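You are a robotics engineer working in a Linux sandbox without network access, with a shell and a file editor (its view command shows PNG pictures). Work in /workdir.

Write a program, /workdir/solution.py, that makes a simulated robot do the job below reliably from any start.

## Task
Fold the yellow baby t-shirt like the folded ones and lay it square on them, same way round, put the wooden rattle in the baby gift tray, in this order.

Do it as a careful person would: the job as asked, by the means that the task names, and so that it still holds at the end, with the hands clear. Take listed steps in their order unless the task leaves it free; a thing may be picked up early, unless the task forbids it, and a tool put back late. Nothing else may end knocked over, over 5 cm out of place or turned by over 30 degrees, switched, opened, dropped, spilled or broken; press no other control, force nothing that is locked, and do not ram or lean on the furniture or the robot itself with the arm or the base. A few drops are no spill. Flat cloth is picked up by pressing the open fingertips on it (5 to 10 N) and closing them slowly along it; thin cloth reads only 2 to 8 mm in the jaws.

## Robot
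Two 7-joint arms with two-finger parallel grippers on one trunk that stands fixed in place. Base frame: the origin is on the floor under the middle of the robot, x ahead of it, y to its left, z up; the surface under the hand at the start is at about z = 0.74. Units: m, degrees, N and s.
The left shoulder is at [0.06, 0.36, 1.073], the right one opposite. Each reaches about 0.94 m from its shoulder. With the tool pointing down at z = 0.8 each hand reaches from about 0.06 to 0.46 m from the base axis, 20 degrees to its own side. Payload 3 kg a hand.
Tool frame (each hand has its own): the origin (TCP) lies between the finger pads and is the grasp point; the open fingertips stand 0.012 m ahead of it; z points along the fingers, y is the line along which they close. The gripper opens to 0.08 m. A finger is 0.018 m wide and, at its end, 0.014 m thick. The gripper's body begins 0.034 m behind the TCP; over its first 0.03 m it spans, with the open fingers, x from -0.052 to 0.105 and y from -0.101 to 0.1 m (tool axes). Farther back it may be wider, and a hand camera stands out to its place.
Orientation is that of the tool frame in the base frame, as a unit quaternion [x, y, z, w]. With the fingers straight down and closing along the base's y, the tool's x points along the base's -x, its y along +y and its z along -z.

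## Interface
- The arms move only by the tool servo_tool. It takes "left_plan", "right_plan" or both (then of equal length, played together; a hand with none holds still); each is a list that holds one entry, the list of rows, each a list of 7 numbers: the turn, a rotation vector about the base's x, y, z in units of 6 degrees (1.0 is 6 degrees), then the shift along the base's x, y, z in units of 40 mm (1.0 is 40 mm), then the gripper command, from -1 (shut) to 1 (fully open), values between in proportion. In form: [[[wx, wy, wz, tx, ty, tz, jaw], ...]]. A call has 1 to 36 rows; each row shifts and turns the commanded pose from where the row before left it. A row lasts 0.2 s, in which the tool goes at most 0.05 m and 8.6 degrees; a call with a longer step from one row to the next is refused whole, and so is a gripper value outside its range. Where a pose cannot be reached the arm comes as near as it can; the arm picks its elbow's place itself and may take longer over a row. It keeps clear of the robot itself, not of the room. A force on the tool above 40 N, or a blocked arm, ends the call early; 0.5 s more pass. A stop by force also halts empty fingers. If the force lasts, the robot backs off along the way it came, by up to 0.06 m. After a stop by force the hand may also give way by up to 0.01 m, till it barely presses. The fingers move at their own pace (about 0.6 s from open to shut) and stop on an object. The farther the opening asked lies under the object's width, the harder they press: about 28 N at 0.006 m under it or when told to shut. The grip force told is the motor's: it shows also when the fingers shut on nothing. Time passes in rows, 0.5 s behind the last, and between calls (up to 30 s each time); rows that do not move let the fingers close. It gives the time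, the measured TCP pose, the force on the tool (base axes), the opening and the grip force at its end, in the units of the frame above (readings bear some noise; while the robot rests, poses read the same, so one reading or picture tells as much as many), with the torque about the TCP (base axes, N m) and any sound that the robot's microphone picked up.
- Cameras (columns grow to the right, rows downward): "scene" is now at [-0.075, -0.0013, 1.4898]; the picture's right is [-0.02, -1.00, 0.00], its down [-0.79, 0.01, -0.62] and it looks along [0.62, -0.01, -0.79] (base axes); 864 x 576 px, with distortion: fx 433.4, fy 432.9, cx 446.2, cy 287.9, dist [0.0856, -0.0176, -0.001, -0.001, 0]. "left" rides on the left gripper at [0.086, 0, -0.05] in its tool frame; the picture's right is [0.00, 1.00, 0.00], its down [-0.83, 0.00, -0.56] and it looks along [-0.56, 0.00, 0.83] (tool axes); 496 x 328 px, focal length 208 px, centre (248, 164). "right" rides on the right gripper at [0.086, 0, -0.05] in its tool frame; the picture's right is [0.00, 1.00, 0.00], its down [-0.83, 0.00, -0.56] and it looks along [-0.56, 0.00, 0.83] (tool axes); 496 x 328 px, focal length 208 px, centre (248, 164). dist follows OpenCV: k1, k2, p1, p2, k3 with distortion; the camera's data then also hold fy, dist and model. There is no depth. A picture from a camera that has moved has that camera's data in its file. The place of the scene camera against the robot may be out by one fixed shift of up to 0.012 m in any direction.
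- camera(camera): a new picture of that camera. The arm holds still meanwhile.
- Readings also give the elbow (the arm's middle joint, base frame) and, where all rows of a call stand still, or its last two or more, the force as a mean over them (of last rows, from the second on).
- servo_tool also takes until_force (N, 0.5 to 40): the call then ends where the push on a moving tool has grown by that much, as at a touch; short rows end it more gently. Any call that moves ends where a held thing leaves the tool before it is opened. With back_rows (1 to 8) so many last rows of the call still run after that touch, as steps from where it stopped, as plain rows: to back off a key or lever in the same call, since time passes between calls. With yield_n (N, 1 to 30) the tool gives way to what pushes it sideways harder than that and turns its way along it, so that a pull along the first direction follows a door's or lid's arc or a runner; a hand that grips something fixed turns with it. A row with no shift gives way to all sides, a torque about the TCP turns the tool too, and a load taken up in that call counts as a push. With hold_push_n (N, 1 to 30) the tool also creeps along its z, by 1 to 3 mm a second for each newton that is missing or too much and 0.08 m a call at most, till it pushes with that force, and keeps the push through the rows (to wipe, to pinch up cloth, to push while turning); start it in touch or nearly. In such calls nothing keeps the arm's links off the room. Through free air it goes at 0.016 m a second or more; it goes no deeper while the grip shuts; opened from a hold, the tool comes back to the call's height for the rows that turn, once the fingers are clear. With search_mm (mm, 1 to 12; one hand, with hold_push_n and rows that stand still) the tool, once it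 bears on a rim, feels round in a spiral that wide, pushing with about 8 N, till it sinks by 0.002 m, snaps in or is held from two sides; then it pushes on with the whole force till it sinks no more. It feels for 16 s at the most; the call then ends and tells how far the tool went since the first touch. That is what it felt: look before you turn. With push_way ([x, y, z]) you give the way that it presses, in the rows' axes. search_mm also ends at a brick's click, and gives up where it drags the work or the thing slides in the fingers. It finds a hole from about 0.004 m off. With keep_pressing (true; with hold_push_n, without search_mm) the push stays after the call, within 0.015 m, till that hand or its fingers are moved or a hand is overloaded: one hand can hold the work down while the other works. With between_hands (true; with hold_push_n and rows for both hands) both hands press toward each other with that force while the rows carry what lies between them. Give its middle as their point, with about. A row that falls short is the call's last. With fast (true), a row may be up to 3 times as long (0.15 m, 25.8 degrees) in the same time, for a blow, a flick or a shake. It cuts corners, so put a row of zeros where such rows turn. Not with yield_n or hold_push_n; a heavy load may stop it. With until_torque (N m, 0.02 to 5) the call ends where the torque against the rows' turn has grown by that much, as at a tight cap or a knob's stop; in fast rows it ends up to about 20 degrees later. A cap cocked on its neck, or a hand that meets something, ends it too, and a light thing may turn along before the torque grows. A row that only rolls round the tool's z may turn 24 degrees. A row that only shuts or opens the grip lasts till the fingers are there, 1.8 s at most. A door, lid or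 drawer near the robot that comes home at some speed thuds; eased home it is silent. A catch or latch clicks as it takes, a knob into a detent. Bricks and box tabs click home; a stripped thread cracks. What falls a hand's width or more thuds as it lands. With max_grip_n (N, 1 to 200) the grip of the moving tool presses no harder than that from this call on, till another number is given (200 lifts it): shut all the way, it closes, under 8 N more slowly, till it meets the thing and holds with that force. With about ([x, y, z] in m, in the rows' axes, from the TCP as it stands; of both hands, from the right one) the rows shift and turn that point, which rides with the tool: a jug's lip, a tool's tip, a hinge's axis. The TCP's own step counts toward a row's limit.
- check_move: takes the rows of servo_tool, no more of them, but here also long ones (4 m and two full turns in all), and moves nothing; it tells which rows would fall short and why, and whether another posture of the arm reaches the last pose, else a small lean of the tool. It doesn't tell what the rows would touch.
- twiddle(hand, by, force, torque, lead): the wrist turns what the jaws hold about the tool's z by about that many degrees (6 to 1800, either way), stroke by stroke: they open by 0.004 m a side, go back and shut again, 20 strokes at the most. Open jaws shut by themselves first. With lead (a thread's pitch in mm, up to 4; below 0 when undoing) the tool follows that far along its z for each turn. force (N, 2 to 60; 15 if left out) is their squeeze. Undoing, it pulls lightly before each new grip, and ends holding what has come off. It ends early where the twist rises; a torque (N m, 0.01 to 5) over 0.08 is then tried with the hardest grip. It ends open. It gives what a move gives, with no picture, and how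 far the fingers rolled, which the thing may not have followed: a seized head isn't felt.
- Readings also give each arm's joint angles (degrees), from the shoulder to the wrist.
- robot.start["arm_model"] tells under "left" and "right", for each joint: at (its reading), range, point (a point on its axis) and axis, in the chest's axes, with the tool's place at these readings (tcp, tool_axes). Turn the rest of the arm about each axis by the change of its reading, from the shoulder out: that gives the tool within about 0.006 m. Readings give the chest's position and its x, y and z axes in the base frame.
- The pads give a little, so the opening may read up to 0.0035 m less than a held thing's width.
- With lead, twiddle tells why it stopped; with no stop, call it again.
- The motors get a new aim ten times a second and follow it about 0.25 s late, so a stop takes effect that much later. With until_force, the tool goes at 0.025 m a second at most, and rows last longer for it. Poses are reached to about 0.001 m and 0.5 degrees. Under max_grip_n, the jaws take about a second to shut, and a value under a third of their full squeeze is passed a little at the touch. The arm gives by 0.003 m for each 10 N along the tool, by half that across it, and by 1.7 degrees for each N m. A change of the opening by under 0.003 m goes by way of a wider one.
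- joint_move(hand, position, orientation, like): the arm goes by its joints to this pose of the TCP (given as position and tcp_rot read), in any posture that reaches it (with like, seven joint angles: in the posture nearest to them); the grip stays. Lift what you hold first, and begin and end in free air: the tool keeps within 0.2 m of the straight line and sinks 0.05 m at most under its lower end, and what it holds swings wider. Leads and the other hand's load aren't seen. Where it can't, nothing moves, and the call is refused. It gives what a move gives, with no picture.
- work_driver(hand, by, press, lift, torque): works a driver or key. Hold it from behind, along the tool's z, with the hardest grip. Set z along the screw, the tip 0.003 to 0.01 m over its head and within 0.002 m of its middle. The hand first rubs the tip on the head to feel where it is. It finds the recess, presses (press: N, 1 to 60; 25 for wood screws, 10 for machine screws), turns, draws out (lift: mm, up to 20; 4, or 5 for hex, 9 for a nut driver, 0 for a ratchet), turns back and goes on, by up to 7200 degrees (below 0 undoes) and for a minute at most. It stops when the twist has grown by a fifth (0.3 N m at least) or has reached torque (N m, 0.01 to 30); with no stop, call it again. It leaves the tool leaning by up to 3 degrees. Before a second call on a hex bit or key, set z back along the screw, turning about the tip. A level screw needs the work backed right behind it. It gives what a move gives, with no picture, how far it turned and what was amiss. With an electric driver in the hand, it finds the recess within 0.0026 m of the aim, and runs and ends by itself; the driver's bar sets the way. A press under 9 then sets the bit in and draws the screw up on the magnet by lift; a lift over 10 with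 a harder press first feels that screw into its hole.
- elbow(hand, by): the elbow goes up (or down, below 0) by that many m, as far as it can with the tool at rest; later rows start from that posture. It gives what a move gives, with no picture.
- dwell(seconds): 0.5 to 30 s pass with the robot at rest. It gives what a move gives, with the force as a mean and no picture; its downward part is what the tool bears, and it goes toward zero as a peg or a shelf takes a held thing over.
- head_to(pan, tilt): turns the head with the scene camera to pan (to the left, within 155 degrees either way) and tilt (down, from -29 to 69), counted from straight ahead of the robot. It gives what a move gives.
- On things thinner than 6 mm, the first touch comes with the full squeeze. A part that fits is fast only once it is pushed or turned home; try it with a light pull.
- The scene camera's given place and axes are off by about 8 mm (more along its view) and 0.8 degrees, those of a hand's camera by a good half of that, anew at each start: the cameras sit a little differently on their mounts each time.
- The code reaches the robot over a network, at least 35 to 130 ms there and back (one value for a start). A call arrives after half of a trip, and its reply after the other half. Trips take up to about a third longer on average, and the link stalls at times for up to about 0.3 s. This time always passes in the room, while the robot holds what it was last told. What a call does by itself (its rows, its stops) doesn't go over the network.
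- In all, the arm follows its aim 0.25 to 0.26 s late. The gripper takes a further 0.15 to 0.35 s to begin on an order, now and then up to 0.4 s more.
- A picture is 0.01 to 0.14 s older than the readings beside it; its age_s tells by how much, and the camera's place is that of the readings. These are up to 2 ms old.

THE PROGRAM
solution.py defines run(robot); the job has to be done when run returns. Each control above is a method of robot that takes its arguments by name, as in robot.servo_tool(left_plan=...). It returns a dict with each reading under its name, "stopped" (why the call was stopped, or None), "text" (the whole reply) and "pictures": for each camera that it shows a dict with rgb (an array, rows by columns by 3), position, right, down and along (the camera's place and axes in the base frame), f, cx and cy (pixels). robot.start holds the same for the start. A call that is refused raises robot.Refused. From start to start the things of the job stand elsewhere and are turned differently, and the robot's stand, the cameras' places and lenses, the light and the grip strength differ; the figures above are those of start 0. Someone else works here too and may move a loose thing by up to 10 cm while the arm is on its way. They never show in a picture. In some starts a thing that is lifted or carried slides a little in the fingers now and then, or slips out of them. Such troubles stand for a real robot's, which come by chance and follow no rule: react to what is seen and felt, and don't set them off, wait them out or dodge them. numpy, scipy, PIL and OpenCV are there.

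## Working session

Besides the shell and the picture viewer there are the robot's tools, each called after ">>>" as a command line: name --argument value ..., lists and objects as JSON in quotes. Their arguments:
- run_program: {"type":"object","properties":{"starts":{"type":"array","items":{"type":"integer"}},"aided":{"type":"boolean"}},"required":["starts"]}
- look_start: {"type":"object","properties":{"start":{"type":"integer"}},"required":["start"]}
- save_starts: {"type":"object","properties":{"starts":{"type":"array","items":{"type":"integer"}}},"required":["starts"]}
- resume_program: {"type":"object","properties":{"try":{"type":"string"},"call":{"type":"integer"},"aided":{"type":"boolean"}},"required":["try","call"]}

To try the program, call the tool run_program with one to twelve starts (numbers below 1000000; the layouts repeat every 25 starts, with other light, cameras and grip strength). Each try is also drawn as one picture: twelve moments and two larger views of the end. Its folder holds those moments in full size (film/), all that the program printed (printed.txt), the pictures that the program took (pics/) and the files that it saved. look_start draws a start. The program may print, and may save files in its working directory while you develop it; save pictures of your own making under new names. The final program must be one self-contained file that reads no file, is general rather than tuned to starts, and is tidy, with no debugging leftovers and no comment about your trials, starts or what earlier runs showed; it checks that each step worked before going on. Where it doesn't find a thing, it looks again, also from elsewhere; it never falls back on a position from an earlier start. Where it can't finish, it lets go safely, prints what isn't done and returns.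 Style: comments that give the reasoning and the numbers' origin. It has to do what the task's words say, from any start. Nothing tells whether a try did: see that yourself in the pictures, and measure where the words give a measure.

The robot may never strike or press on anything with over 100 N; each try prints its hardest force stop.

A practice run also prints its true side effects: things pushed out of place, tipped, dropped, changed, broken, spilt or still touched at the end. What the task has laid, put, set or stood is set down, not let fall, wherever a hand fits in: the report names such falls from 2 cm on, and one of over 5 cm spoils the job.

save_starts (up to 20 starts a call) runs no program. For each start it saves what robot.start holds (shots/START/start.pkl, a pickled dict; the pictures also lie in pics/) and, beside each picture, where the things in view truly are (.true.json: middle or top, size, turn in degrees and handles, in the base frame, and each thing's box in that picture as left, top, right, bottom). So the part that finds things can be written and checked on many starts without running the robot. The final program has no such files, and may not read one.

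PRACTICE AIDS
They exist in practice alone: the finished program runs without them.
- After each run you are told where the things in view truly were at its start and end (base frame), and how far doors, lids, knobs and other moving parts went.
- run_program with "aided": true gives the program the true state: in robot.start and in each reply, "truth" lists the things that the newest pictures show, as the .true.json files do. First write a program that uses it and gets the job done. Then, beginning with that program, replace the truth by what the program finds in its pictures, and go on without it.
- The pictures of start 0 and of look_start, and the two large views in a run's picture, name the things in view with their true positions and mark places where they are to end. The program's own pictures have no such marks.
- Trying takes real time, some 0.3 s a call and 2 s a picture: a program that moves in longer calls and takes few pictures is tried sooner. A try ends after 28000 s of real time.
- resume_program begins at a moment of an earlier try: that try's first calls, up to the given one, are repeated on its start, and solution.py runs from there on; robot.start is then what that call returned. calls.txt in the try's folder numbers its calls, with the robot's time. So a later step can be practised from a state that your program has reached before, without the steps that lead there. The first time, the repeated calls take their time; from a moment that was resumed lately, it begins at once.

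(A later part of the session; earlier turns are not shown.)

```bash
cd /workdir && ls && cat mk.sh && cat x.py && wc -l src/*.py && cat src/a_head.py src/b_see.py
```

```text
_res.py
both.sh
cl.py
ed.py
exp.py
fk.py
fk2.py
ids.py
ik.py
last.sh
lg.sh
lib0.py
lint.py
m2.py
m3.py
m4.py
m5.py
m6.py
mk.sh
mont.py
old
p.py
pics
raw.py
rep.py
res.py
runs
see.py
shots
sim.py
sim2.py
sim3.py
sim4.py
sm.py
sol.py
solution.py
src
start0
t10.py
t11.py
t12.py
t13.py
t14.py
t15.py
t16.py
t6.py
t9.py
top.py
v
viz.py
x.py
cd /workdir; cat src/a_head.py src/b_see.py src/c_move.py src/d_job.py > sol.py; cat sol.py "$@" > solution.py; python3 -c "import ast;ast.parse(open('solution.py').read())"

def turn_over(self, cloth, frame, lat=0.08):
    hem, half = self.pinch_end(cloth, frame, SHIRT_LENGTH)
    self.sweep(hem, half, (-0.026, 0.06))
    half += 0.002
    b = self.bench
    def go(*st, step=0.03): self.arms.move(*(self.pair(b.shifted(0, v), half, u, h, step=step) for u, v, h in st))
    go((0.2, 0, 0.24), (0.15, 0, 0.375), step=0.035)
    _STK.append('hang'); self.picture('scene'); _STK.pop()
    go((-0.035, -lat, 0.38), step=0.035)
    go((-0.025, -lat, 0.335), (0.035, -0.75 * lat, 0.27), (0.085, 0.2 * lat, 0.225), (0.25, 0, 0.06), (0.312, 0, 0.024))
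    self.release(0.02)
    self.sweep(self.bench, half, (0.355, 0.021), step=0.012)
    self.sweep(self.bench, half, (0.34, 0.16), step=0.04)
    return self.see_shirt(self.bench, OPEN_SHAPE)
Job.turn_over = traced('turn_over', turn_over)
def _run(robot):
    job = Job(robot); job.survey()
    cloth = job.see_cloth(); job.open_up(cloth, None)
    cloth = job.see_cloth(job.spread_bench.world([0.2, 0]))
    cloth, frame = job.turn_over(cloth, find_hem(cloth))
    last = None
    for k in range(3):
        try:
            if k == 0: job.shake_out(cloth)
            else: last = job.open_up(cloth, last)
        except Trouble: job.arms.let_go()
        cloth = job.see_cloth(job.spread_bench.world([0.2, 0]))
    job.arms.park()
  162 src/a_head.py
  371 src/b_see.py
  132 src/c_move.py
  470 src/d_job.py
   64 src/z_dev.py
 1199 total
"""Fold the yellow t-shirt, lay it on the folded ones, then put the rattle in the tray.

The shirt is spread by the two corners that stick out farthest, taken by its hem and laid
face down. Its sides are folded in by the sleeves, its hem is brought up to the collar, and
the packet is carried by its fold and laid on the stack, which turns it front up.
Units are m, degrees and N, in the base frame unless said otherwise.
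"""
from collections import namedtuple
from contextlib import suppress
from functools import partial

import cv2
import numpy as np
from scipy import ndimage
from scipy.optimize import least_squares
from scipy.spatial import cKDTree
from scipy.spatial.transform import Rotation

# ---- The robot, from its description.
HANDS = ("left", "right")
SIDE = {"left": 1, "right": -1}
OTHER = {"left": "right", "right": "left"}
SHOULDER = {hand: np.array([0.06, 0.36 * SIDE[hand], 1.073]) for hand in HANDS}
TABLE = 0.74
PARKED = {hand: np.array([0.45, 0.5 * SIDE[hand], TABLE + 0.3]) for hand in HANDS}
CAMERA_AT = np.array([0.086, 0.0, -0.05])   # hand camera in the tool frame
CAMERA_TILT = 34.0                          # its view against the fingers
OPEN, SHUT = 0.08, 0.0
MAX_ROWS = 36
TRIES = 4
# From arm_model: the wrist's centre lies 0.207 behind the TCP and 0.088 to the side, and upper
# arm and forearm add up to 0.72, of which 0.69 can be used without stretching the elbow.
WRIST_BACK, WRIST_SIDE, ARM_REACH = 0.207, 0.088, 0.69

# ---- The things, measured from above. A shirt's own frame has u running from the collar to
# the hem and v to the left of that; each outline is given as its left half.
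SHIRT_LENGTH, SHIRT_HALF_WIDTH = 0.34, 0.127
SLEEVE_TIP, SLEEVE_HEEL, ARMPIT = (0.083, 0.2), (0.148, 0.165), (0.14, SHIRT_HALF_WIDTH)
FOLD_AT = 0.073         # the side folds: half the width that the folded ones have at their fold
PACKET_LENGTH = 0.165   # half the shirt, less what the bend takes up
HEM = [(SHIRT_LENGTH, SHIRT_HALF_WIDTH), (SHIRT_LENGTH, -SHIRT_HALF_WIDTH)]
COLLAR = [(0.014, 0.0), (0.011, 0.03), (0.0, 0.045)]
OPEN_HALF = COLLAR + [(0.037, 0.107), SLEEVE_TIP, SLEEVE_HEEL, ARMPIT, (SHIRT_LENGTH, SHIRT_HALF_WIDTH)]
FOLDED_HALF = COLLAR + [(0.015, FOLD_AT), (SHIRT_LENGTH, FOLD_AT)]
PACKET_HALF = [(0.0, FOLD_AT), (PACKET_LENGTH, FOLD_AT)]
# The stack's frame lies in its middle, with u towards the collar.
STACK_HALF = [(0.078, 0.0), (0.086, 0.043), (0.068, 0.076), (0.045, 0.081), (-0.07, 0.071), (-0.086, 0.055)]
STACK_LENGTH, STACK_WIDTH, STACK_HEIGHT = 0.178, 0.163, 0.045
TRAY_LENGTH, TRAY_WIDTH, TRAY_HEIGHT, TRAY_FLOOR = 0.34, 0.215, 0.022, 0.005
BALL_RADIUS, HANDLE_RADIUS, HANDLE_END = 0.02, 0.0085, 0.085    # the last from the ball's middle
GRIP_AT = 0.036     # from the ball's middle; a finger there just misses the ball


class Trouble(Exception):
    """A step has not worked; the caller may look again and repeat it."""


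# ------------------------------------------------------------------------------ geometry

def unit(vector):
    return vector / (np.linalg.norm(vector, axis=-1, keepdims=True) + 1e-12)


def heading(vector):
    return float(np.degrees(np.arctan2(vector[1], vector[0])))


def wrap(angle, middle=0.0, period=360.0):
    return (angle - middle + period / 2) % period - period / 2 + middle


class Frame:
    """A place and a direction on the table."""

    def __init__(self, origin, angle):
        self.origin, self.angle = np.array(origin[:2], float), float(angle)
        c, s = np.cos(np.radians(angle)), np.sin(np.radians(angle))
        self.axes = np.array([[c, s], [-s, c]])

    def world(self, points):
        return np.asarray(points, float) @ self.axes + self.origin

    def local(self, points):
        return (np.asarray(points, float)[..., :2] - self.origin) @ self.axes.T

    def at(self, u, v, height):
        return np.append(self.world([u, v]), TABLE + height)

    def shifted(self, u, v=0.0, turn=0.0):
        return Frame(self.world([u, v]), self.angle + turn)


def whole(left, right=None):
    """Joins two half outlines to a polygon."""
    return np.array(left + [(u, -v) for u, v in reversed(right or left)])


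# The shirt's outline after each step of the job.
OPEN_SHAPE, ONE_SIDE_IN, STRIP = whole(OPEN_HALF), whole(OPEN_HALF, FOLDED_HALF), whole(FOLDED_HALF)
PACKET, STACKED = whole(PACKET_HALF), whole(STACK_HALF)


def box(u0, u1, v0, v1):
    return np.array([(u0, v0), (u0, v1), (u1, v1), (u1, v0)])


def along(corners, closed=True, spacing=0.002):
    """Evenly spaced points on a polygon or an open line."""
    corners = np.asarray(corners, float)
    if closed:
        corners = np.vstack([corners, corners[:1]])
    run = np.append(0, np.cumsum(np.linalg.norm(np.diff(corners, axis=0), axis=1)))
    at = np.arange(0, run[-1], spacing)
    return np.column_stack([np.interp(at, run, corners[:, k]) for k in (0, 1)])


def fit_outline(model, outline, frame, finest=0.004):
    """Moves the model's points onto the outline, in the end heeding only those that lie within about
    finest of it. Gives the frame and the share that fits."""
    tree = cKDTree(outline)
    for tolerance in np.geomspace(0.03, finest, 30):
        gap, index = tree.query(frame.world(model))
        weight = 1 / (1 + (gap / tolerance) ** 2) ** 2
        middle, target = np.average(model, 0, weight), np.average(outline[index], 0, weight)
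        moment = ((model - middle) * weight[:, None]).T @ (outline[index] - target)
        angle = heading([np.trace(moment), moment[0, 1] - moment[1, 0]])
        frame = Frame(target, angle).shifted(*-middle)
    return frame, float(np.mean(tree.query(frame.world(model))[0] < 0.008))


def pointing(yaw=0.0, pitch=0.0, roll=0.0):
    """Fingers down. At yaw 0 they close along y with the camera on the robot's side; pitch
    swings their tips away from the camera's side, roll to the left of that."""
    return Rotation.from_euler("ZYX", [yaw, -pitch, roll], degrees=True) * Rotation.from_quat([0, 1, 0, 0])


def nearest_hand(place):
    return min(HANDS, key=lambda hand: np.linalg.norm(place - SHOULDER[hand][:2]))


def overreach(hand, position, rotation):
    """By how much the wrist would lie beyond the arm's reach."""
    axis = rotation.apply([0, 0, 1])
    flange = position - WRIST_BACK * axis - SHOULDER[hand]
    depth = flange @ axis
    return np.hypot(depth, np.linalg.norm(flange - depth * axis) - WRIST_SIDE) - ARM_REACH


def tilted(rotation, way, angle):
    """Swings the fingertips towards a level direction."""
    return Rotation.from_rotvec(angle * unit(np.array([way[1], -way[0], 0.0])), degrees=True) * rotation


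def lean_to_reach(hand, position, rotation):
    """Leans the tool away from its shoulder as far as the reach asks."""
    for lean in range(31):
        leant = tilted(rotation, position - SHOULDER[hand], lean)
        if overreach(hand, position, leant) <= 0:
            break
    return leant


# -------------------------------------------------------------------------------- seeing

class Picture:
    """A picture with its camera's pose; mount is a small turn and shift in the camera's axes."""

    def __init__(self, data, mount=np.zeros(6)):
        self.data = data
        axes = np.column_stack([data["right"], data["down"], data["along"]])
        self.axes = axes @ Rotation.from_rotvec(mount[:3]).as_matrix()
        self.position = np.asarray(data["position"]) + axes @ mount[3:]

    def pixels(self, points):
        seen = (points - self.position) @ self.axes
        depth = np.maximum(seen[..., 2], 1e-3)
        x, y = seen[..., 0] / depth, seen[..., 1] / depth
        if self.data.get("dist") is not None:
            k1, k2, p1, p2, k3 = self.data["dist"]
            r2 = np.minimum(x * x + y * y, 3.0)     # the polynomial only holds inside the picture
            gain = 1 + r2 * (k1 + r2 * (k2 + r2 * k3))
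            x, y = (x * gain + 2 * p1 * x * y + p2 * (r2 + 2 * x * x),
                    y * gain + 2 * p2 * x * y + p1 * (r2 + 2 * y * y))
        return self.data["cx"] + self.data["f"] * x, self.data["cy"] + self.data.get("fy", self.data["f"]) * y

    def hits(self, rays, z):
        """Where rays, given in the camera's axes, meet the level z."""
        rays = rays @ self.axes.T
        return (self.position + rays * ((z - self.position[2]) / rays[:, 2:]))[:, :2]


class Map:
    """A picture redrawn as a plan of the level that lies `height` over the table.

    Rows run along x and columns along y. Colours are logarithms of ratios to the table's own
    colour in the same picture, which takes out the light and the camera's cast.
    """

    def __init__(self, picture, height, middle, half, cell=0.001, wood=None):
        self.picture, self.height, self.cell = picture, height, cell
        half = np.broadcast_to(half, 2)
        self.corner = np.asarray(middle[:2]) - half
        self.points = self.world(np.moveaxis(np.indices((2 * half / cell).astype(int)), 0, -1))
        rgb, self.valid = self.sample(self.points, TABLE + height)
        if wood is None:        # most of what lies in reach before the robot is bare table
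            colours, seen = self.sample(np.moveaxis(np.mgrid[0.38:0.95:0.01, -0.5:0.4:0.01], 0, -1), TABLE)
            if seen.sum() < 100:
                raise Trouble("the table is not in the picture")
            # The shirt may fill half the view, but it is over 1.4 times as bright.
            wood = np.median(colours[seen & (colours[..., 1] < 1.3 * np.percentile(colours[seen, 1], 25))], axis=0)
        self.wood = wood
        red, green, blue = np.moveaxis(np.log((rgb + 4) / (wood + 4)), -1, 0)
        self.redness, self.yellowness, self.brightness = (
            np.where(self.valid, layer, 0).astype(np.float32) for layer in (red - green, green - blue, green))

    def sample(self, points, z):
        x, y = self.picture.pixels(np.dstack([points, np.full(points.shape[:2], z)]))
        image = np.asarray(self.picture.data["rgb"], np.float32)
        valid = (x >= 0) & (x <= image.shape[1] - 1) & (y >= 0) & (y <= image.shape[0] - 1)
        return cv2.remap(image, x.astype(np.float32), y.astype(np.float32), cv2.INTER_LINEAR), valid

    def world(self, cells):
        return self.corner + np.asarray(cells) * self.cell

    def read(self, layer, points):
        cells = np.moveaxis((np.asarray(points) - self.corner) / self.cell, -1, 0)
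        return ndimage.map_coordinates(np.asarray(layer, np.float32), cells, order=1)

    def blur(self, layer, size):
        return cv2.GaussianBlur(layer, (0, 0), size / self.cell)

    def morph(self, mask, operation, size):
        kernel = cv2.getStructuringElement(cv2.MORPH_ELLIPSE, (2 * round(size / self.cell / 2) + 1,) * 2)
        return cv2.morphologyEx(mask.astype(np.uint8), operation, kernel) > 0

    def fill(self, polygon):
        cells = np.round((polygon - self.corner) / self.cell)[:, ::-1].astype(np.int32)
        return cv2.fillPoly(np.zeros(self.valid.shape, np.uint8), [cells], 1) > 0

    def area(self, mask):
        return mask.sum() * self.cell ** 2

    def largest(self, mask, weight=None):
        labels, count = ndimage.label(mask)
        if not count:
            return mask
        sizes = ndimage.sum(mask if weight is None else weight, labels, range(1, count + 1))
        return ndimage.binary_fill_holes(labels == 1 + np.argmax(sizes))

    def patches(self, mask, least, most):
        labels, count = ndimage.label(ndimage.binary_fill_holes(mask))
        return [labels == label for label in range(1, count + 1) if least < self.area(labels == label) < most]

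    def outline(self, mask):
        contours, _ = cv2.findContours(mask.astype(np.uint8), cv2.RETR_EXTERNAL, cv2.CHAIN_APPROX_NONE)
        points = self.world(max(contours, key=len)[:, 0, ::-1])
        return along(ndimage.gaussian_filter1d(points, 1.5, axis=0, mode="wrap"), spacing=0.001)

    def hidden(self):
        """What a hand's camera does not show: its open fingers fill the picture's lower corners."""
        x, y = self.picture.pixels(np.dstack([self.points, np.full(self.valid.shape, TABLE + self.height)]))
        return ~self.valid | (y > 220) & (np.abs(x - self.picture.data["cx"]) > 68)

    def yellow(self):
        """The shirt is 0.32 yellower than the table, no redder and much brighter; pale wood
        is at most 0.2 yellower, and redder."""
        yellowness, redness = self.blur(self.yellowness, 0.001), self.blur(self.redness, 0.002)
        mask = (yellowness - 1.5 * np.maximum(redness, 0) > 0.18) & (redness > -0.17) & (self.brightness > -0.6)
        mask = self.morph(self.morph(mask, cv2.MORPH_OPEN, 0.004), cv2.MORPH_CLOSE, 0.006)
        return self.largest(mask, (yellowness > 0.25) & (self.brightness > 0))

    def green(self):
        """The top folded shirt is 0.28 less red than the table and, unlike leaves, brighter."""
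        return (self.blur(self.redness, 0.0015) < -0.16) & (self.brightness > -0.15) & (np.abs(self.yellowness) < 0.2)


class Cloth:
    """The yellow shirt as a map shows it."""

    def __init__(self, plan, mask=None):
< truncated lines 369-378 >
...))

    def fit(self, shape, frame):
        """The frame, near the given one, in which the shape fits the cloth best."""
        model = along(shape)
        middle = frame.local(self.points.mean(0))
        guesses = [frame] + [frame.shifted(*middle, turn).shifted(*-model.mean(0)) for turn in (-15, 0, 15)]
        finest = 0.004 if shape[:, 1].max() > SHIRT_HALF_WIDTH else 0.02    # seams are exact, folds are not
        return max((fit_outline(model, self.outline, guess, finest) for guess in guesses), key=lambda fit: fit[1])[0]

    def matches(self, shape, frame):
        """Whether the cloth fills the shape, with no more than a corner's tip (6 square cm) lying
        over a finger's width outside it. A fold that lies a finger's width too deep costs 0.12."""
        polygon = frame.world(shape)
        beyond = self.mask & ~self.plan.morph(self.plan.fill(polygon), cv2.MORPH_DILATE, 2 * 0.018)
        return self.covers(polygon) > (0.86 if shape is OPEN_SHAPE else 0.78) and self.plan.area(beyond) < 0.0006

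    def still_lies(self, picture, place):
        """Whether a close picture shows the cloth round a place where it was. Thick folds seen aslant
        shift by up to 0.015, and the dark fingers hide a part."""
        plan = Map(picture, self.plan.height, place, 0.07, 0.002, self.plan.wood)
        was, now = self.plan.read(self.mask, plan.points) > 0.5, plan.yellow()
        sure = plan.morph(was, cv2.MORPH_ERODE, 0.016) | plan.morph(~was, cv2.MORPH_ERODE, 0.03)
        sure &= plan.valid & (plan.brightness > -0.6)
        return plan.area(sure & (was != now)) < 0.0008

    def edge(self, frame, width=0.016):
        """How far the cloth runs on along the frame's u, in a lane as wide as a finger."""
        steps = np.arange(0, 0.4, 0.001)
        lanes = np.stack(np.meshgrid(steps, np.linspace(-width / 2, width / 2, 9)), -1)
        return float(np.median(steps[np.argmax(self.plan.read(self.mask, frame.world(lanes)) < 0.5, axis=1)]))

    def flower(self):
        """The middle of the white print on the front (0.06 across), or None."""
        inner = self.plan.morph(self.mask, cv2.MORPH_ERODE, 0.008)
        white = self.plan.largest(inner & (self.plan.blur(self.plan.yellowness, 0.002) < 0)
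                                  & (self.plan.brightness > np.median(self.plan.brightness[self.mask])))
        return self.plan.points[white].mean(0) if self.plan.area(white) > 0.0008 else None


def fit_mount(pictures):
    """Finds how a hand camera sits on its mount, from pictures taken at one spot with the hand
    turned: only the true mount puts each detail at the same place in all of them."""
    first = Picture(pictures[0])
    level = TABLE + 0.015       # details lie between the table and the top of the things on it
    plans = [Map(Picture(data), level - TABLE, first.position + [0.08, 0, 0], (0.2, 0.3), 0.002) for data in pictures]
    greys = [np.clip(128 + 200 * (plan.blur(plan.brightness, 0.002) - plan.blur(plan.brightness, 0.02)), 0, 255)
             .astype(np.uint8) for plan in plans]
    pairs = []
    for other in range(1, len(plans)):
        both = plans[0].morph(plans[0].valid & plans[other].valid, cv2.MORPH_ERODE, 0.06)
        start = cv2.goodFeaturesToTrack(greys[0], 200, 0.02, 6, mask=both.astype(np.uint8), blockSize=7)
        if start is None:
            continue
        end, found, _ = cv2.calcOpticalFlowPyrLK(greys[0], greys[other], start, None, winSize=(17, 17), maxLevel=2)
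        back, _, _ = cv2.calcOpticalFlowPyrLK(greys[other], greys[0], end, None, winSize=(17, 17), maxLevel=2)
        good = ((found > 0) & (np.linalg.norm(back - start, axis=2) < 0.3)
                & (np.linalg.norm(end - start, axis=2) < 10))[:, 0]
        pairs.append([(pictures[k], (np.column_stack([plans[k].world(cells[good, 0, ::-1]), np.full(good.sum(), level)])
                                     - plans[k].picture.position) @ plans[k].picture.axes)
                      for k, cells in ((0, start), (other, end))])
    spread = np.array([0.008] * 3 + [0.004] * 3)    # the mounts' stated error, in rad and m

    def misfit(scaled):
        gaps = [Picture(a, scaled * spread).hits(rays_a, level) - Picture(b, scaled * spread).hits(rays_b, level)
                for (a, rays_a), (b, rays_b) in pairs]
        return np.concatenate([gap.ravel() / 0.001 for gap in gaps] + [scaled])

    rough = least_squares(misfit, np.zeros(6), loss="soft_l1").x
    return least_squares(misfit, rough, loss="cauchy").x * spread


def find_stack(plan):
    """The frame of the top folded shirt."""
    green, model, fits = plan.green(), along(STACKED), []
    for mask in plan.patches(plan.morph(green, cv2.MORPH_OPEN, 0.012), *np.multiply((0.6, 1.25), STACK_LENGTH * STACK_WIDTH)):
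        middle, outline = plan.points[mask].mean(0), plan.outline(mask)
        # Its print sits off the middle, away from the collar.
        white = plan.largest(plan.morph(mask, cv2.MORPH_ERODE, 0.02) & ~green, plan.brightness)
        angles = [heading(middle - plan.points[white].mean(0))] if plan.area(white) > 0.0005 else range(0, 360, 30)
        fits += [fit_outline(model, outline, Frame(middle, angle)) for angle in angles]
    frame, share = max(fits, key=lambda fit: fit[1], default=(None, 0))
    if share < 0.6:
        raise Trouble("the folded shirts are not in view")
    return frame


def find_tray(plan, stack):
    """The frame of the tray round the stack: its rim shows as a thin bright line."""
    ridge = np.clip(plan.blur(plan.brightness, 0.0015) - plan.blur(plan.brightness, 0.006), -0.15, 0.15)
    u, v = TRAY_LENGTH / 2 - 0.003, TRAY_WIDTH / 2 - 0.003      # the middle of the rim
    rim = along(box(-u, u, -v, v), spacing=0.008)
    shifts = np.mgrid[-0.08:0.0801:0.002, -0.026:0.0261:0.002].reshape(2, -1).T
    fits = []
    for turn in np.arange(-8, 8.1, 1.0):
        frame = stack.shifted(0, 0, turn)
        scores = plan.read(ridge, frame.world(rim + shifts[:, None])).mean(1)
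        fits.append((scores.max(), frame.shifted(*shifts[scores.argmax()])))
    score, frame = max(fits, key=lambda fit: fit[0])
    if score < 0.03:
        raise Trouble("the tray is not in view")
    return frame


def find_rattle(plan):
    """The rattle's frame: the ball's middle, with u along the handle. The band round the ball
    is 0.26 redder and 0.29 less yellow than the table; roses are bluer, red paint is darker."""
    redness, yellowness = plan.blur(plan.redness, 0.0015), plan.blur(plan.yellowness, 0.0015)
    pink = ((redness > 0.08) & (redness < 0.45) & (redness - yellowness > 0.25) & (redness + yellowness > -0.2)
            & (yellowness < -0.05) & (plan.brightness > -0.35))
    wood = np.clip(plan.brightness + 2 * plan.redness + np.maximum(plan.yellowness, 0), -0.3, 0.9)
    grid = np.mgrid[-0.032:0.098:0.002, -0.031:0.032:0.002].reshape(2, -1).T
    depth = np.minimum(np.linalg.norm(grid, axis=1) - BALL_RADIUS - 0.002, np.hypot(
        grid[:, 0] - np.clip(grid[:, 0], 0, HANDLE_END - HANDLE_RADIUS), grid[:, 1]) - HANDLE_RADIUS)
    grid, depth = grid[depth < 0.008], depth[depth < 0.008]
    parts = [np.where(depth < 0, 1 / np.sum(part & (depth < 0)), -1 / np.sum(part & (depth >= 0))) * part
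             for part in (grid[:, 0] < 0.028, grid[:, 0] >= 0.028)]

    def contrasts(frame):
        # The handle slopes down to the table, so the map shows its end nearer to the camera.
        points, eye = frame.world(grid), plan.picture.position
        sunk = (BALL_RADIUS - HANDLE_RADIUS) * np.maximum(grid[:, :1], 0) / HANDLE_END
        return np.array(parts) @ plan.read(wood, points + (eye[:2] - points) * sunk / (eye[2] - TABLE))

    fits = []
    for band in plan.patches(plan.morph(pink, cv2.MORPH_CLOSE, 0.008), 0.00008, 0.0015):    # about 0.04 by 0.012
        frame = max((Frame(plan.points[band].mean(0), angle) for angle in range(0, 360, 5)),
                    key=lambda f: contrasts(f).sum())
        for step in (0.004, 0.004, 0.002, 0.002, 0.002, 0.001, 0.001, 0.001):
            frame = max((frame.shifted(u * step, v * step, turn * step * 1000) for u in (-1, 0, 1)
                         for v in (-1, 0, 1) for turn in (-1, 0, 1)), key=lambda f: contrasts(f).sum())
        fits.append((contrasts(frame).min(), frame))
    score, frame = max(fits, key=lambda fit: fit[0], default=(0, None))
    if score < 0.15:
        raise Trouble("the rattle is not in view")
    return frame


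Corner = namedtuple("Corner", "origin angle inward")


def can_pinch(hand, place):
    """In reach with a lean of up to 20 degrees, and not right under the robot's chest."""
    return place[0] > 0.28 and overreach(hand, np.append(place, TABLE), pointing()) < 0.075


def sharp_corners(cloth):
    """The outline's corners as (index, frame with u along the bisector into the cloth, bend)."""
    outline = cloth.outline
    ahead, behind = (unit(np.roll(outline, shift, 0) - outline) for shift in (-14, 14))
    inward = unit(ahead + behind)
    bend = 180 - np.degrees(np.arccos(np.clip(np.sum(ahead * behind, 1), -1, 1)))
    bend *= cloth.plan.read(cloth.mask, outline + 0.006 * inward) > 0.5
    return [(k, Frame(outline[k], heading(inward[k])), bend[k])
            for k in np.flatnonzero((bend == ndimage.maximum_filter1d(bend, 31, mode="wrap")) & (bend > 20))]


def far_corners(cloth):
    """Pairs of sharp corners of a heap, those far apart first. Each corner has the spot to pinch,
    the yaw that closes the fingers along its straighter edge, and the heading into the cloth."""
    outline = cloth.outline
    corners = []
    for k, tip, bend in sharp_corners(cloth):
        edges = []
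        for way in (1, -1):
            run = outline[(k + way * np.arange(5, 50)) % len(outline)]
            _, spread, axes = np.linalg.svd(run - run.mean(0), full_matrices=False)
            yaw = wrap(heading(axes[0]) + 90, 0, 180)
            edges.append((spread[1] / spread[0] + abs(yaw) / 900, yaw))     # of equals, the lesser turn
        corners.append((Corner(tip.world([0.018, 0]), min(edges)[1], tip.angle), min(bend, 75)))
    # Two upright hands need 0.16 between them, and the arms must not cross.
    pairs = [(np.linalg.norm(a.origin - b.origin) + 0.0008 * (bend_a + bend_b), a, b)
             for a, bend_a in corners for b, bend_b in corners
             if a.origin[1] > b.origin[1] + 0.05 and np.linalg.norm(a.origin - b.origin) > 0.16
             and can_pinch("left", a.origin) and can_pinch("right", b.origin)]
    return [{"left": a, "right": b} for _, a, b in sorted(pairs, key=lambda pair: -pair[0])]


def find_hem(cloth):
    """The shirt's frame as its hem gives it, or None: a straight edge of the body's width
    between two square corners."""
    u, v = SHIRT_LENGTH, SHIRT_HALF_WIDTH
    model = along([(u - 0.08, v), (u, v), (u, -v), (u - 0.08, -v)], closed=False, spacing=0.004)
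    fits = []
    for angle in range(0, 360, 20):
        frame = Frame(cloth.points.mean(0), angle)
        frame, share = fit_outline(model, cloth.outline, frame.shifted(cloth.edge(frame, 0.1) - u))
        beside = max(cloth.covers(frame.world(box(u - 0.06, u, side * (v + 0.015), side * (v + 0.04)))) for side in (1, -1))
        if cloth.covers(frame.world(box(u - 0.08, u, -v, v))) > 0.85 and beside < 0.3:
            fits.append((share, frame))
    share, frame = max(fits, key=lambda fit: fit[0], default=(0, None))
    return frame if share > 0.7 else None


def find_sleeve(cloth, frame, side):
    """A sleeve's frame (the middle of its cuff, u pointing out of it), and whether it lies open.
    Over 0.95 of an open sleeve's outline fits, and at most 0.85 of one that is folded over."""
    model = along(np.array(OPEN_HALF[len(COLLAR):-1] + [(0.22, SHIRT_HALF_WIDTH)]) * (1, side), closed=False)
    own, share = fit_outline(model, cloth.outline, frame)
    cuff = np.subtract(SLEEVE_HEEL, SLEEVE_TIP)
    is_open = share > 0.91
    return (own if is_open else frame).shifted(*(SLEEVE_TIP + cuff / 2) * (1, side), side * (90 + heading(cuff))), is_open


def choose_bench(plan, cloth, tray):
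    """Where to lay the shirt out, collar towards the robot: on bare table, with room for the
    hands beside the sleeves, and with the hem in reach of both arms. A second frame, beside it
    if need be, has room for the shirt spread the other way round."""
    yellowness, redness, brightness = (plan.blur(layer, 0.006) for layer in (plan.yellowness, plan.redness, plan.brightness))
    # The floor is 0.24 less yellow than the table; the table's near edge runs across the view.
    floor = np.median(yellowness[:, np.abs(plan.points[0, :, 1]) < 0.25], axis=1) < -0.1
    near_edge = plan.points[floor & (plan.points[:, 0, 0] < cloth.middle[0]), 0, 0].max(initial=plan.corner[0]) + 0.015
    things = (np.abs(yellowness) > 0.16) | (np.abs(redness) > 0.14) | (np.abs(brightness - plan.blur(brightness, 0.03)) > 0.3)
    things &= ~plan.morph(cloth.mask, cv2.MORPH_DILATE, 0.05) & (plan.points[..., 0] > near_edge + 0.1)
    things |= plan.fill(tray.world(box(-TRAY_LENGTH / 2, TRAY_LENGTH / 2, -TRAY_WIDTH / 2, TRAY_WIDTH / 2)))
    distance = np.float32((ndimage.distance_transform_edt(~things) - ndimage.distance_transform_edt(things)) * plan.cell)
    outline = along(OPEN_SHAPE, spacing=0.01)
    footprint = np.vstack([outline, outline * (1, 0.6), outline * (1, 0.2)])

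    def room(frame, points):
        return plan.read(distance, frame.world(points)).min()

    def cost(frame):
        stretch = max(overreach(hand, frame.at(SHIRT_LENGTH, side * (FOLD_AT - 0.006), 0.015),
                                pointing(frame.angle - 90 * side, 15)) for hand, side in SIDE.items())
        # Nearer than 0.29 to a shoulder's axis, the elbow cannot bend far enough.
        cramp = 0.29 - min(np.linalg.norm(frame.origin - SHOULDER[hand][:2]) for hand in HANDS)
        lacks = (2 * (0.03 - room(frame, footprint)),
                 -room(frame, [(0.17, 0.265), (0.17, -0.265)]),     # the grippers' outer ends at the cuffs
                 2 * (near_edge + 0.025 - frame.origin[0]), stretch + 0.01, 2 * cramp)
        likes = (frame.angle / 1200, (frame.origin[0] - 0.36) / 8, frame.origin[1] / 40)    # straight before the robot
        return np.sum(np.maximum(lacks, 0) ** 2) + np.sum(np.square(likes))

    best = min((Frame((x, y), 0) for x in np.arange(0.26, 0.46, 0.04) for y in np.arange(-0.4, 0.41, 0.02)), key=cost)
    for step in (0.02, 0.01, 0.01, 0.01, 0.005, 0.005):
        best = min((best.shifted(u * step, v * step, turn * step * 300) for u in (-1, 0, 1)
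                    for v in (-1, 0, 1) for turn in (-1, 0, 1)), key=cost)
    if room(best, footprint) < 0:
        raise Trouble("there is no room on the table to fold the shirt")
    fingers = along(box(0.27, 0.33, -0.235, 0.235), spacing=0.01)     # where they set the stretched sleeves down
    shift = max(np.arange(-0.08, 0.081, 0.005), key=lambda v: min(room(best.shifted(0, v), fingers), 0.015) - abs(v) / 10)
    return best, best.shifted(0, shift)
```

```bash
cd /workdir && cat src/c_move.py src/z_dev.py
```

```text
# -------------------------------------------------------------------------------- moving

# What is left out stays as it is. step is the way a row (0.2 s) goes at most, rows their least number.
Goal = namedtuple("Goal", "position rotation opening step rows", defaults=(None, None, None, 0.04, 1))


class Arms:
    """Moves the hands along legs, each a dict of Goals by hand, and keeps the latest readings."""

    def __init__(self, robot):
        self.robot, self.reading = robot, robot.start
        self.opening = dict.fromkeys(HANDS, OPEN)

    def call(self, control, **arguments):
        try:
            reply = getattr(self.robot, control)(**arguments)
        except self.robot.Refused as refusal:
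            raise Trouble(f"{control} was refused: {refusal}") from None
        if "left_position" in reply:
            self.reading = reply
        return reply

    def position(self, hand):
        return np.array(self.reading[hand + "_position"])

    def rotation(self, hand):
        return Rotation.from_quat(self.reading[hand + "_tcp_rot"])

    def width(self, hand):
        return self.reading[hand + "_grip_width"]

    def holds(self, hand):
        """Empty jaws read 0, and a single layer of cloth over 0.001."""
        return self.opening[hand] == SHUT and self.width(hand) > 0.0008

    def move(self, *legs, **options):
        """Goes through the legs; tells whether an asked-for touch has ended the move."""
        hands = [hand for hand in HANDS if any(hand in leg for leg in legs)]
        now = {hand: Goal(self.position(hand), self.rotation(hand), self.opening[hand]) for hand in hands}
        rows = {hand: [] for hand in hands}
        for leg in legs:
            changes, count = {}, 1
            for hand in hands:
                last, asked = now[hand], leg.get(hand, Goal())
                goal = Goal(*(old if new is None else new for old, new in zip(last, asked)))
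                if asked.position is not None and asked.rotation is not None:
                    goal = goal._replace(rotation=lean_to_reach(hand, goal.position, goal.rotation))
                turn = (goal.rotation * last.rotation.inv()).as_rotvec(degrees=True)
                shift = goal.position - last.position
                count = max(count, goal.rows, np.linalg.norm(shift) / goal.step, np.linalg.norm(turn) / 7.5)
                now[hand], changes[hand] = goal, np.append(turn / 6, shift / 0.04)
            count = int(np.ceil(count))
            for hand in hands:
                rows[hand] += [(changes[hand] / count).tolist() + [2 * now[hand].opening / OPEN - 1]] * count
        for first in range(0, len(rows[hands[0]]), MAX_ROWS):
            held = [hand for hand in hands if self.holds(hand)]
            plans = {hand: rows[hand][first:first + MAX_ROWS] for hand in hands}
            reply = self.call("servo_tool", **{hand + "_plan": [plans[hand]] for hand in hands}, **options)
            for hand in hands:
                self.opening[hand] = (plans[hand][-1][6] + 1) * OPEN / 2
            if any(self.opening[hand] == SHUT and not self.holds(hand) for hand in held):
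                raise Trouble("a hand has lost its hold")
            if reply["stopped"] and "as was asked" in reply["stopped"]:
                return True
            if reply["stopped"]:
                raise Trouble(reply["stopped"])
        if "hold_push_n" not in options:
            for hand in hands:
                if np.linalg.norm(self.position(hand) - now[hand].position) > 0.02:
                    raise Trouble(f"the {hand} hand has not got to its goal")
        return False

    def lift(self, hands, height):
        """Straight up, for those that are lower."""
        leg = {hand: Goal(self.level(hand, height)) for hand in hands if self.position(hand)[2] < TABLE + height - 0.02}
        if leg:
            self.move(leg)

    def level(self, hand, height):
        """The point straight over or under the TCP."""
        return np.append(self.position(hand)[:2], TABLE + height)

    def swing_elbow(self, hand, outward=0):
        """Gives the upper arm's roll that angle and leaves the tool where it is. For free air."""
        model, now = self.robot.start["arm_model"][hand], self.reading[hand + "_joint angles"]

        def tool(angles):
            points = model["tcp"] + 0.2 * np.eye(4, 3)
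            for point, axis, turn in reversed(list(zip(model["point"], model["axis"], np.subtract(angles, model["at"])))):
                points = Rotation.from_rotvec(np.multiply(axis, turn), degrees=True).apply(points - point) + point
            return points.ravel()

        aim, upright = tool(now), [0, 0, 0, 125, 0, 55, np.clip(now[6], -150, 60)]
        posture = least_squares(lambda angles: np.append(tool(angles) - aim, 0.001 * (angles[2] - outward)),
                                upright, bounds=np.transpose(model["range"])).x
        self.call("joint_move", hand=hand, position=self.position(hand).tolist(),
                  orientation=self.rotation(hand).as_quat().tolist(), like=posture.tolist())

    def straighten(self, hand):
        """The elbow drifts round from move to move, which costs reach; this brings it back on top."""
        angles = self.reading[hand + "_joint angles"]
        if abs(angles[2]) > 45 or abs(angles[4]) > 70:
            with suppress(Trouble):
                self.swing_elbow(hand)

    def park(self, *hands):
        """Takes empty hands up and out to the side, out of the cameras' and each other's way."""
        away = [hand for hand in hands or HANDS if np.linalg.norm(self.position(hand) - PARKED[hand]) > 0.02]
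        if away:
            self.lift(away, 0.16)
            # They turn only once they are some way apart.
            self.move({hand: Goal((self.position(hand) * 2 + PARKED[hand]) / 3) for hand in away},
                      {hand: Goal(PARKED[hand], pointing(), OPEN) for hand in away})
        for hand in away:
            self.straighten(hand)

    def let_go(self):
        """Sets down what is still held, opens the hands and takes them away, each as far as it goes."""
        held = [hand for hand in HANDS if self.holds(hand)]
        if held:
            with suppress(Trouble):
                self.move({hand: Goal(self.level(hand, 0.02), step=0.005) for hand in held}, until_force=3)
        with suppress(Trouble):
            self.move({hand: Goal(opening=np.clip(self.width(hand) + 0.014, 0.03, OPEN), rows=3) for hand in HANDS})
        for hand in HANDS:
            try:
                self.park(hand)
            except Trouble:     # where rows get stuck, another posture may get away
                with suppress(Trouble):
                    self.call("joint_move", hand=hand, position=PARKED[hand].tolist(), orientation=pointing().as_quat().tolist())




# ======== development wrapper
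import pickle, time, traceback, functools
np.set_printoptions(precision=3, suppress=True, linewidth=200)
_LOG = open('log.txt', 'w'); _PICS = []; _STK = []
def log(*a): print(*a, file=_LOG); _LOG.flush()
Frame.__repr__ = lambda s: 'F(%.3f,%.3f,%.1f)' % (*s.origin, s.angle)
_call = Arms.call; _N = [0]
def call(s, control, **k):
    r = _call(s, control, **k); _N[0] += 1
    for l in r['text'].split('\n'):
        if not l.startswith(('left_', 'right_', 'time', 'chest', 'head pan', 'taken', 'left joints', 'right joints', 'stops so far', 'stopped in')) and 'as was asked' not in l: log('  TXT', _N[0], l[:300])
    if control == 'camera':
        _PICS.append(dict(n=_N[0], cam=k['camera'], tag='/'.join(_STK), data=r['pictures'][k['camera']], truth=r.get('truth'), mount=_J[0].mounts[k['camera']]))
        for t in r.get('truth') or []:
            if 'own_corners' in t and k['camera'] != 'scene' and _J[0].bench and not {'open_up', 'see_stack', 'rattle', 'pinch', 'turn_in'} & set(_STK):
                f = _J[0].stack if t['centre'][2] > 0.78 else _J[0].bench
                log('  true', _N[0], *['(%d,%d,%d)' % (*np.round(1000 * f.local(p)), round(1000 * (p[2] - TABLE))) for p in t['own_corners'] + [t['neck']]], 'top', round(t['top_z'] - TABLE, 3), t['lies_open'])
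    elif 'left_position' in r:
        log('   .', _N[0], 't', r['time'], '/'.join(_STK[-2:]), *[f"| {h[0]} {np.array(r[h+'_position'])} F{r[h+'_wrist_force']} w{r[h+'_grip_width']} g{r[h+'_grasp_force']} q{np.round(r[h+'_joint angles']).astype(int).tolist()}" for h in HANDS if h + '_plan' in k])
    return r
Arms.call = call; _J = []
_init = Job.__init__
def init(s, robot): _init(s, robot); _J.append(s)
Job.__init__ = init
_tinit = Trouble.__init__
def tinit(s, *a): Exception.__init__(s, *a); log('TROUBLE', _N[0], '/'.join(_STK), *a)
Trouble.__init__ = tinit
def traced(name, f):
    def g(s, *a, **k):
        _STK.append(name)
        if name not in ('pinch', 'see_shirt', 'lies_open', 'see_stack'): log('>', _N[0], name, *[x for x in a if isinstance(x, (Frame, str))])
        try:
            r = f(s, *a, **k)
            if name == 'survey': log('  bench', s.bench, s.spread_bench, 'stack', s.stack, 'tray', s.tray)
            if name == 'short_sleeves': log('  open', r, getattr(s, 'cover', ''))
            return r
        finally:
            _STK.pop()
            if name == 'pinch': log('  pinched', _N[0], *[(h[0], s.arms.position(h).round(4).tolist()[2], s.arms.width(h), s.arms.reading[h + '_grasp_force']) for h in a[1]])
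    return g
for _n in 'survey pinch spread turn_over short_sleeves brush_out see_shirt see_stack fold_side turn_in fold_up carry rattle shake_out twist open_up'.split():
    if hasattr(Job, _n): setattr(Job, _n, traced(_n, getattr(Job, _n)))
_fs = find_sleeve
def find_sleeve(c, f, side):
    r = _fs(c, f, side)
    if not r[1]: log('  sleeve short', _N[0], side, '/'.join(_STK))
    return r
_run = run
def run(robot):
    t0 = time.time()
    try: _run(robot)
    except Exception: log(*traceback.format_exc().strip().split('\n')[-4:])
    finally:
        log('END', _N[0], 'real', round(time.time() - t0))
        for p in _PICS: p['data'] = dict(p['data'], rgb=cv2.imencode('.png', np.asarray(p['data']['rgb']))[1])
        pickle.dump(dict(pics=_PICS, job={k: (v.origin, v.angle) if isinstance(v, Frame) else v for k, v in vars(_J[0]).items() if k in ('mounts', 'stack', 'tray', 'bench')}), open('pics.pkl', 'wb'))

_POS = {0: [0.5839, 0.2941, 1.0589, 0.5642, -0.2495, 0.9918, 0.4334, 0.4462, 0.2879], 1: [0.5522, 0.3072, 1.0206, 0.4974, -0.185, 1.0432, 0.384, 0.4462, 0.2879], 2: [0.4542, 0.4466, 1.0268, 0.6174, -0.0373, 1.0915, 0.3736, 0.4462, 0.2879], 3: [0.6252, 0.1977, 1.0019, 0.4644, -0.2481, 1.0612, 0.3731, 0.4462, 0.2879], 4: [0.5452, 0.2665, 0.9951, 0.5938, -0.2263, 1.0321, 0.4081, 0.4462, 0.2879], 5: [0.642, 0.2162, 1.0693, 0.539, -0.3383, 1.0701, 0.386, 0.4462, 0.2879], 6: [0.4783, 0.2045, 1.0335, 0.5759, -0.2809, 1.0718, 0.3839, 0.4462, 0.2879], 7: [0.6768, 0.1352, 1.0234, 0.5362, -0.3189, 1.093, 0.4386, 0.4462, 0.2879], 8: [0.5947, 0.3636, 1.0995, 0.6197, -0.1673, 1.0293, 0.3472, 0.4462, 0.2879], 9: [0.521, 0.2241, 1.0041, 0.4395, -0.2712, 1.01, 0.3931, 0.4462, 0.2879], 10: [0.6185, 0.2141, 1.0745, 0.5384, -0.2311, 1.078, 0.3242, 0.4462, 0.2879], 11: [0.6274, 0.2452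, 0.9924, 0.5558, -0.3664, 1.0692, 0.3107, 0.4462, 0.2879], 12: [0.4707, 0.2654, 1.0227, 0.6238, -0.2906, 1.0101, 0.4086, 0.4462, 0.2879], 13: [0.557, 0.2825, 1.0813, 0.5416, -0.1903, 1.089, 0.416, 0.4462, 0.2879], 14: [0.59, 0.1693, 1.0405, 0.5239, -0.2635, 1.0433, 0.3864, 0.4462, 0.2879], 25: [0.5777, 0.3156, 1.0313, 0.5026, -0.2149, 1.0341, 0.4063, 0.4462, 0.2879], 26: [0.6359, 0.2856, 1.0627, 0.575, -0.2626, 1.0658, 0.3299, 0.4462, 0.2879], 27: [0.5678, 0.4037, 1.028, 0.4837, -0.0393, 1.0189, 0.3199, 0.4462, 0.2879], 28: [0.5893, 0.2264, 1.0386, 0.5132, -0.2337, 1.0776, 0.355, 0.4462, 0.2879], 29: [0.4861, 0.2392, 1.0784, 0.5242, -0.2191, 1.0897, 0.357, 0.4462, 0.2879], 30: [0.4725, 0.2076, 1.0875, 0.5404, -0.2694, 1.0088, 0.3733, 0.4462, 0.2879], 31: [0.5764, 0.1824, 1.0399, 0.579, -0.2671, 1.0784, 0.414, 0.4462, 0.2879], 32: [0.6748, 0.1476, 1.0387, 0.4785, -0.3723, 1.0045, 0.3537, 0.4462, 0.2879], 33: [0.5262, 0.3629, 1.0248, 0.5363, -0.183, 1.0858, 0.3723, 0.4462, 0.2879], 34: [0.6341, 0.2895, 1.0547, 0.5166, -0.2272, 1.0102, 0.4382, 0.4462, 0.2879], 35: [0.5162, 0.1829, 1.0541, 0.4952, -0.2728, 1.0735, 0.4025, 0.4462, 0.2879], 36: [0.5368, 0.1149, 1.0709, 0.4577, -0.2362, 1.07, 0.3761, 0.4462, 0.2879], 37: [0.5079, 0.2991, 1.037, 0.6352, -0.1885, 1.0641, 0.3075, 0.4462, 0.2879], 38: [0.5963, 0.2512, 0.9932, 0.5865, -0.243, 1.0209, 0.3443, 0.4462, 0.2879], 39: [0.5357, 0.2663, 1.0002, 0.6269, -0.2392, 1.0241, 0.4356, 0.4462, 0.2879]}
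def which_start(robot):
    c = robot.start['pictures']['scene']
    p = np.concatenate([robot.start['left_position'], robot.start['right_position'], [c['f'] / 1000, c['cx'] / 1000, c['cy'] / 1000]])
    return min(_POS, key=lambda n: np.abs(p - _POS[n]).sum())
```

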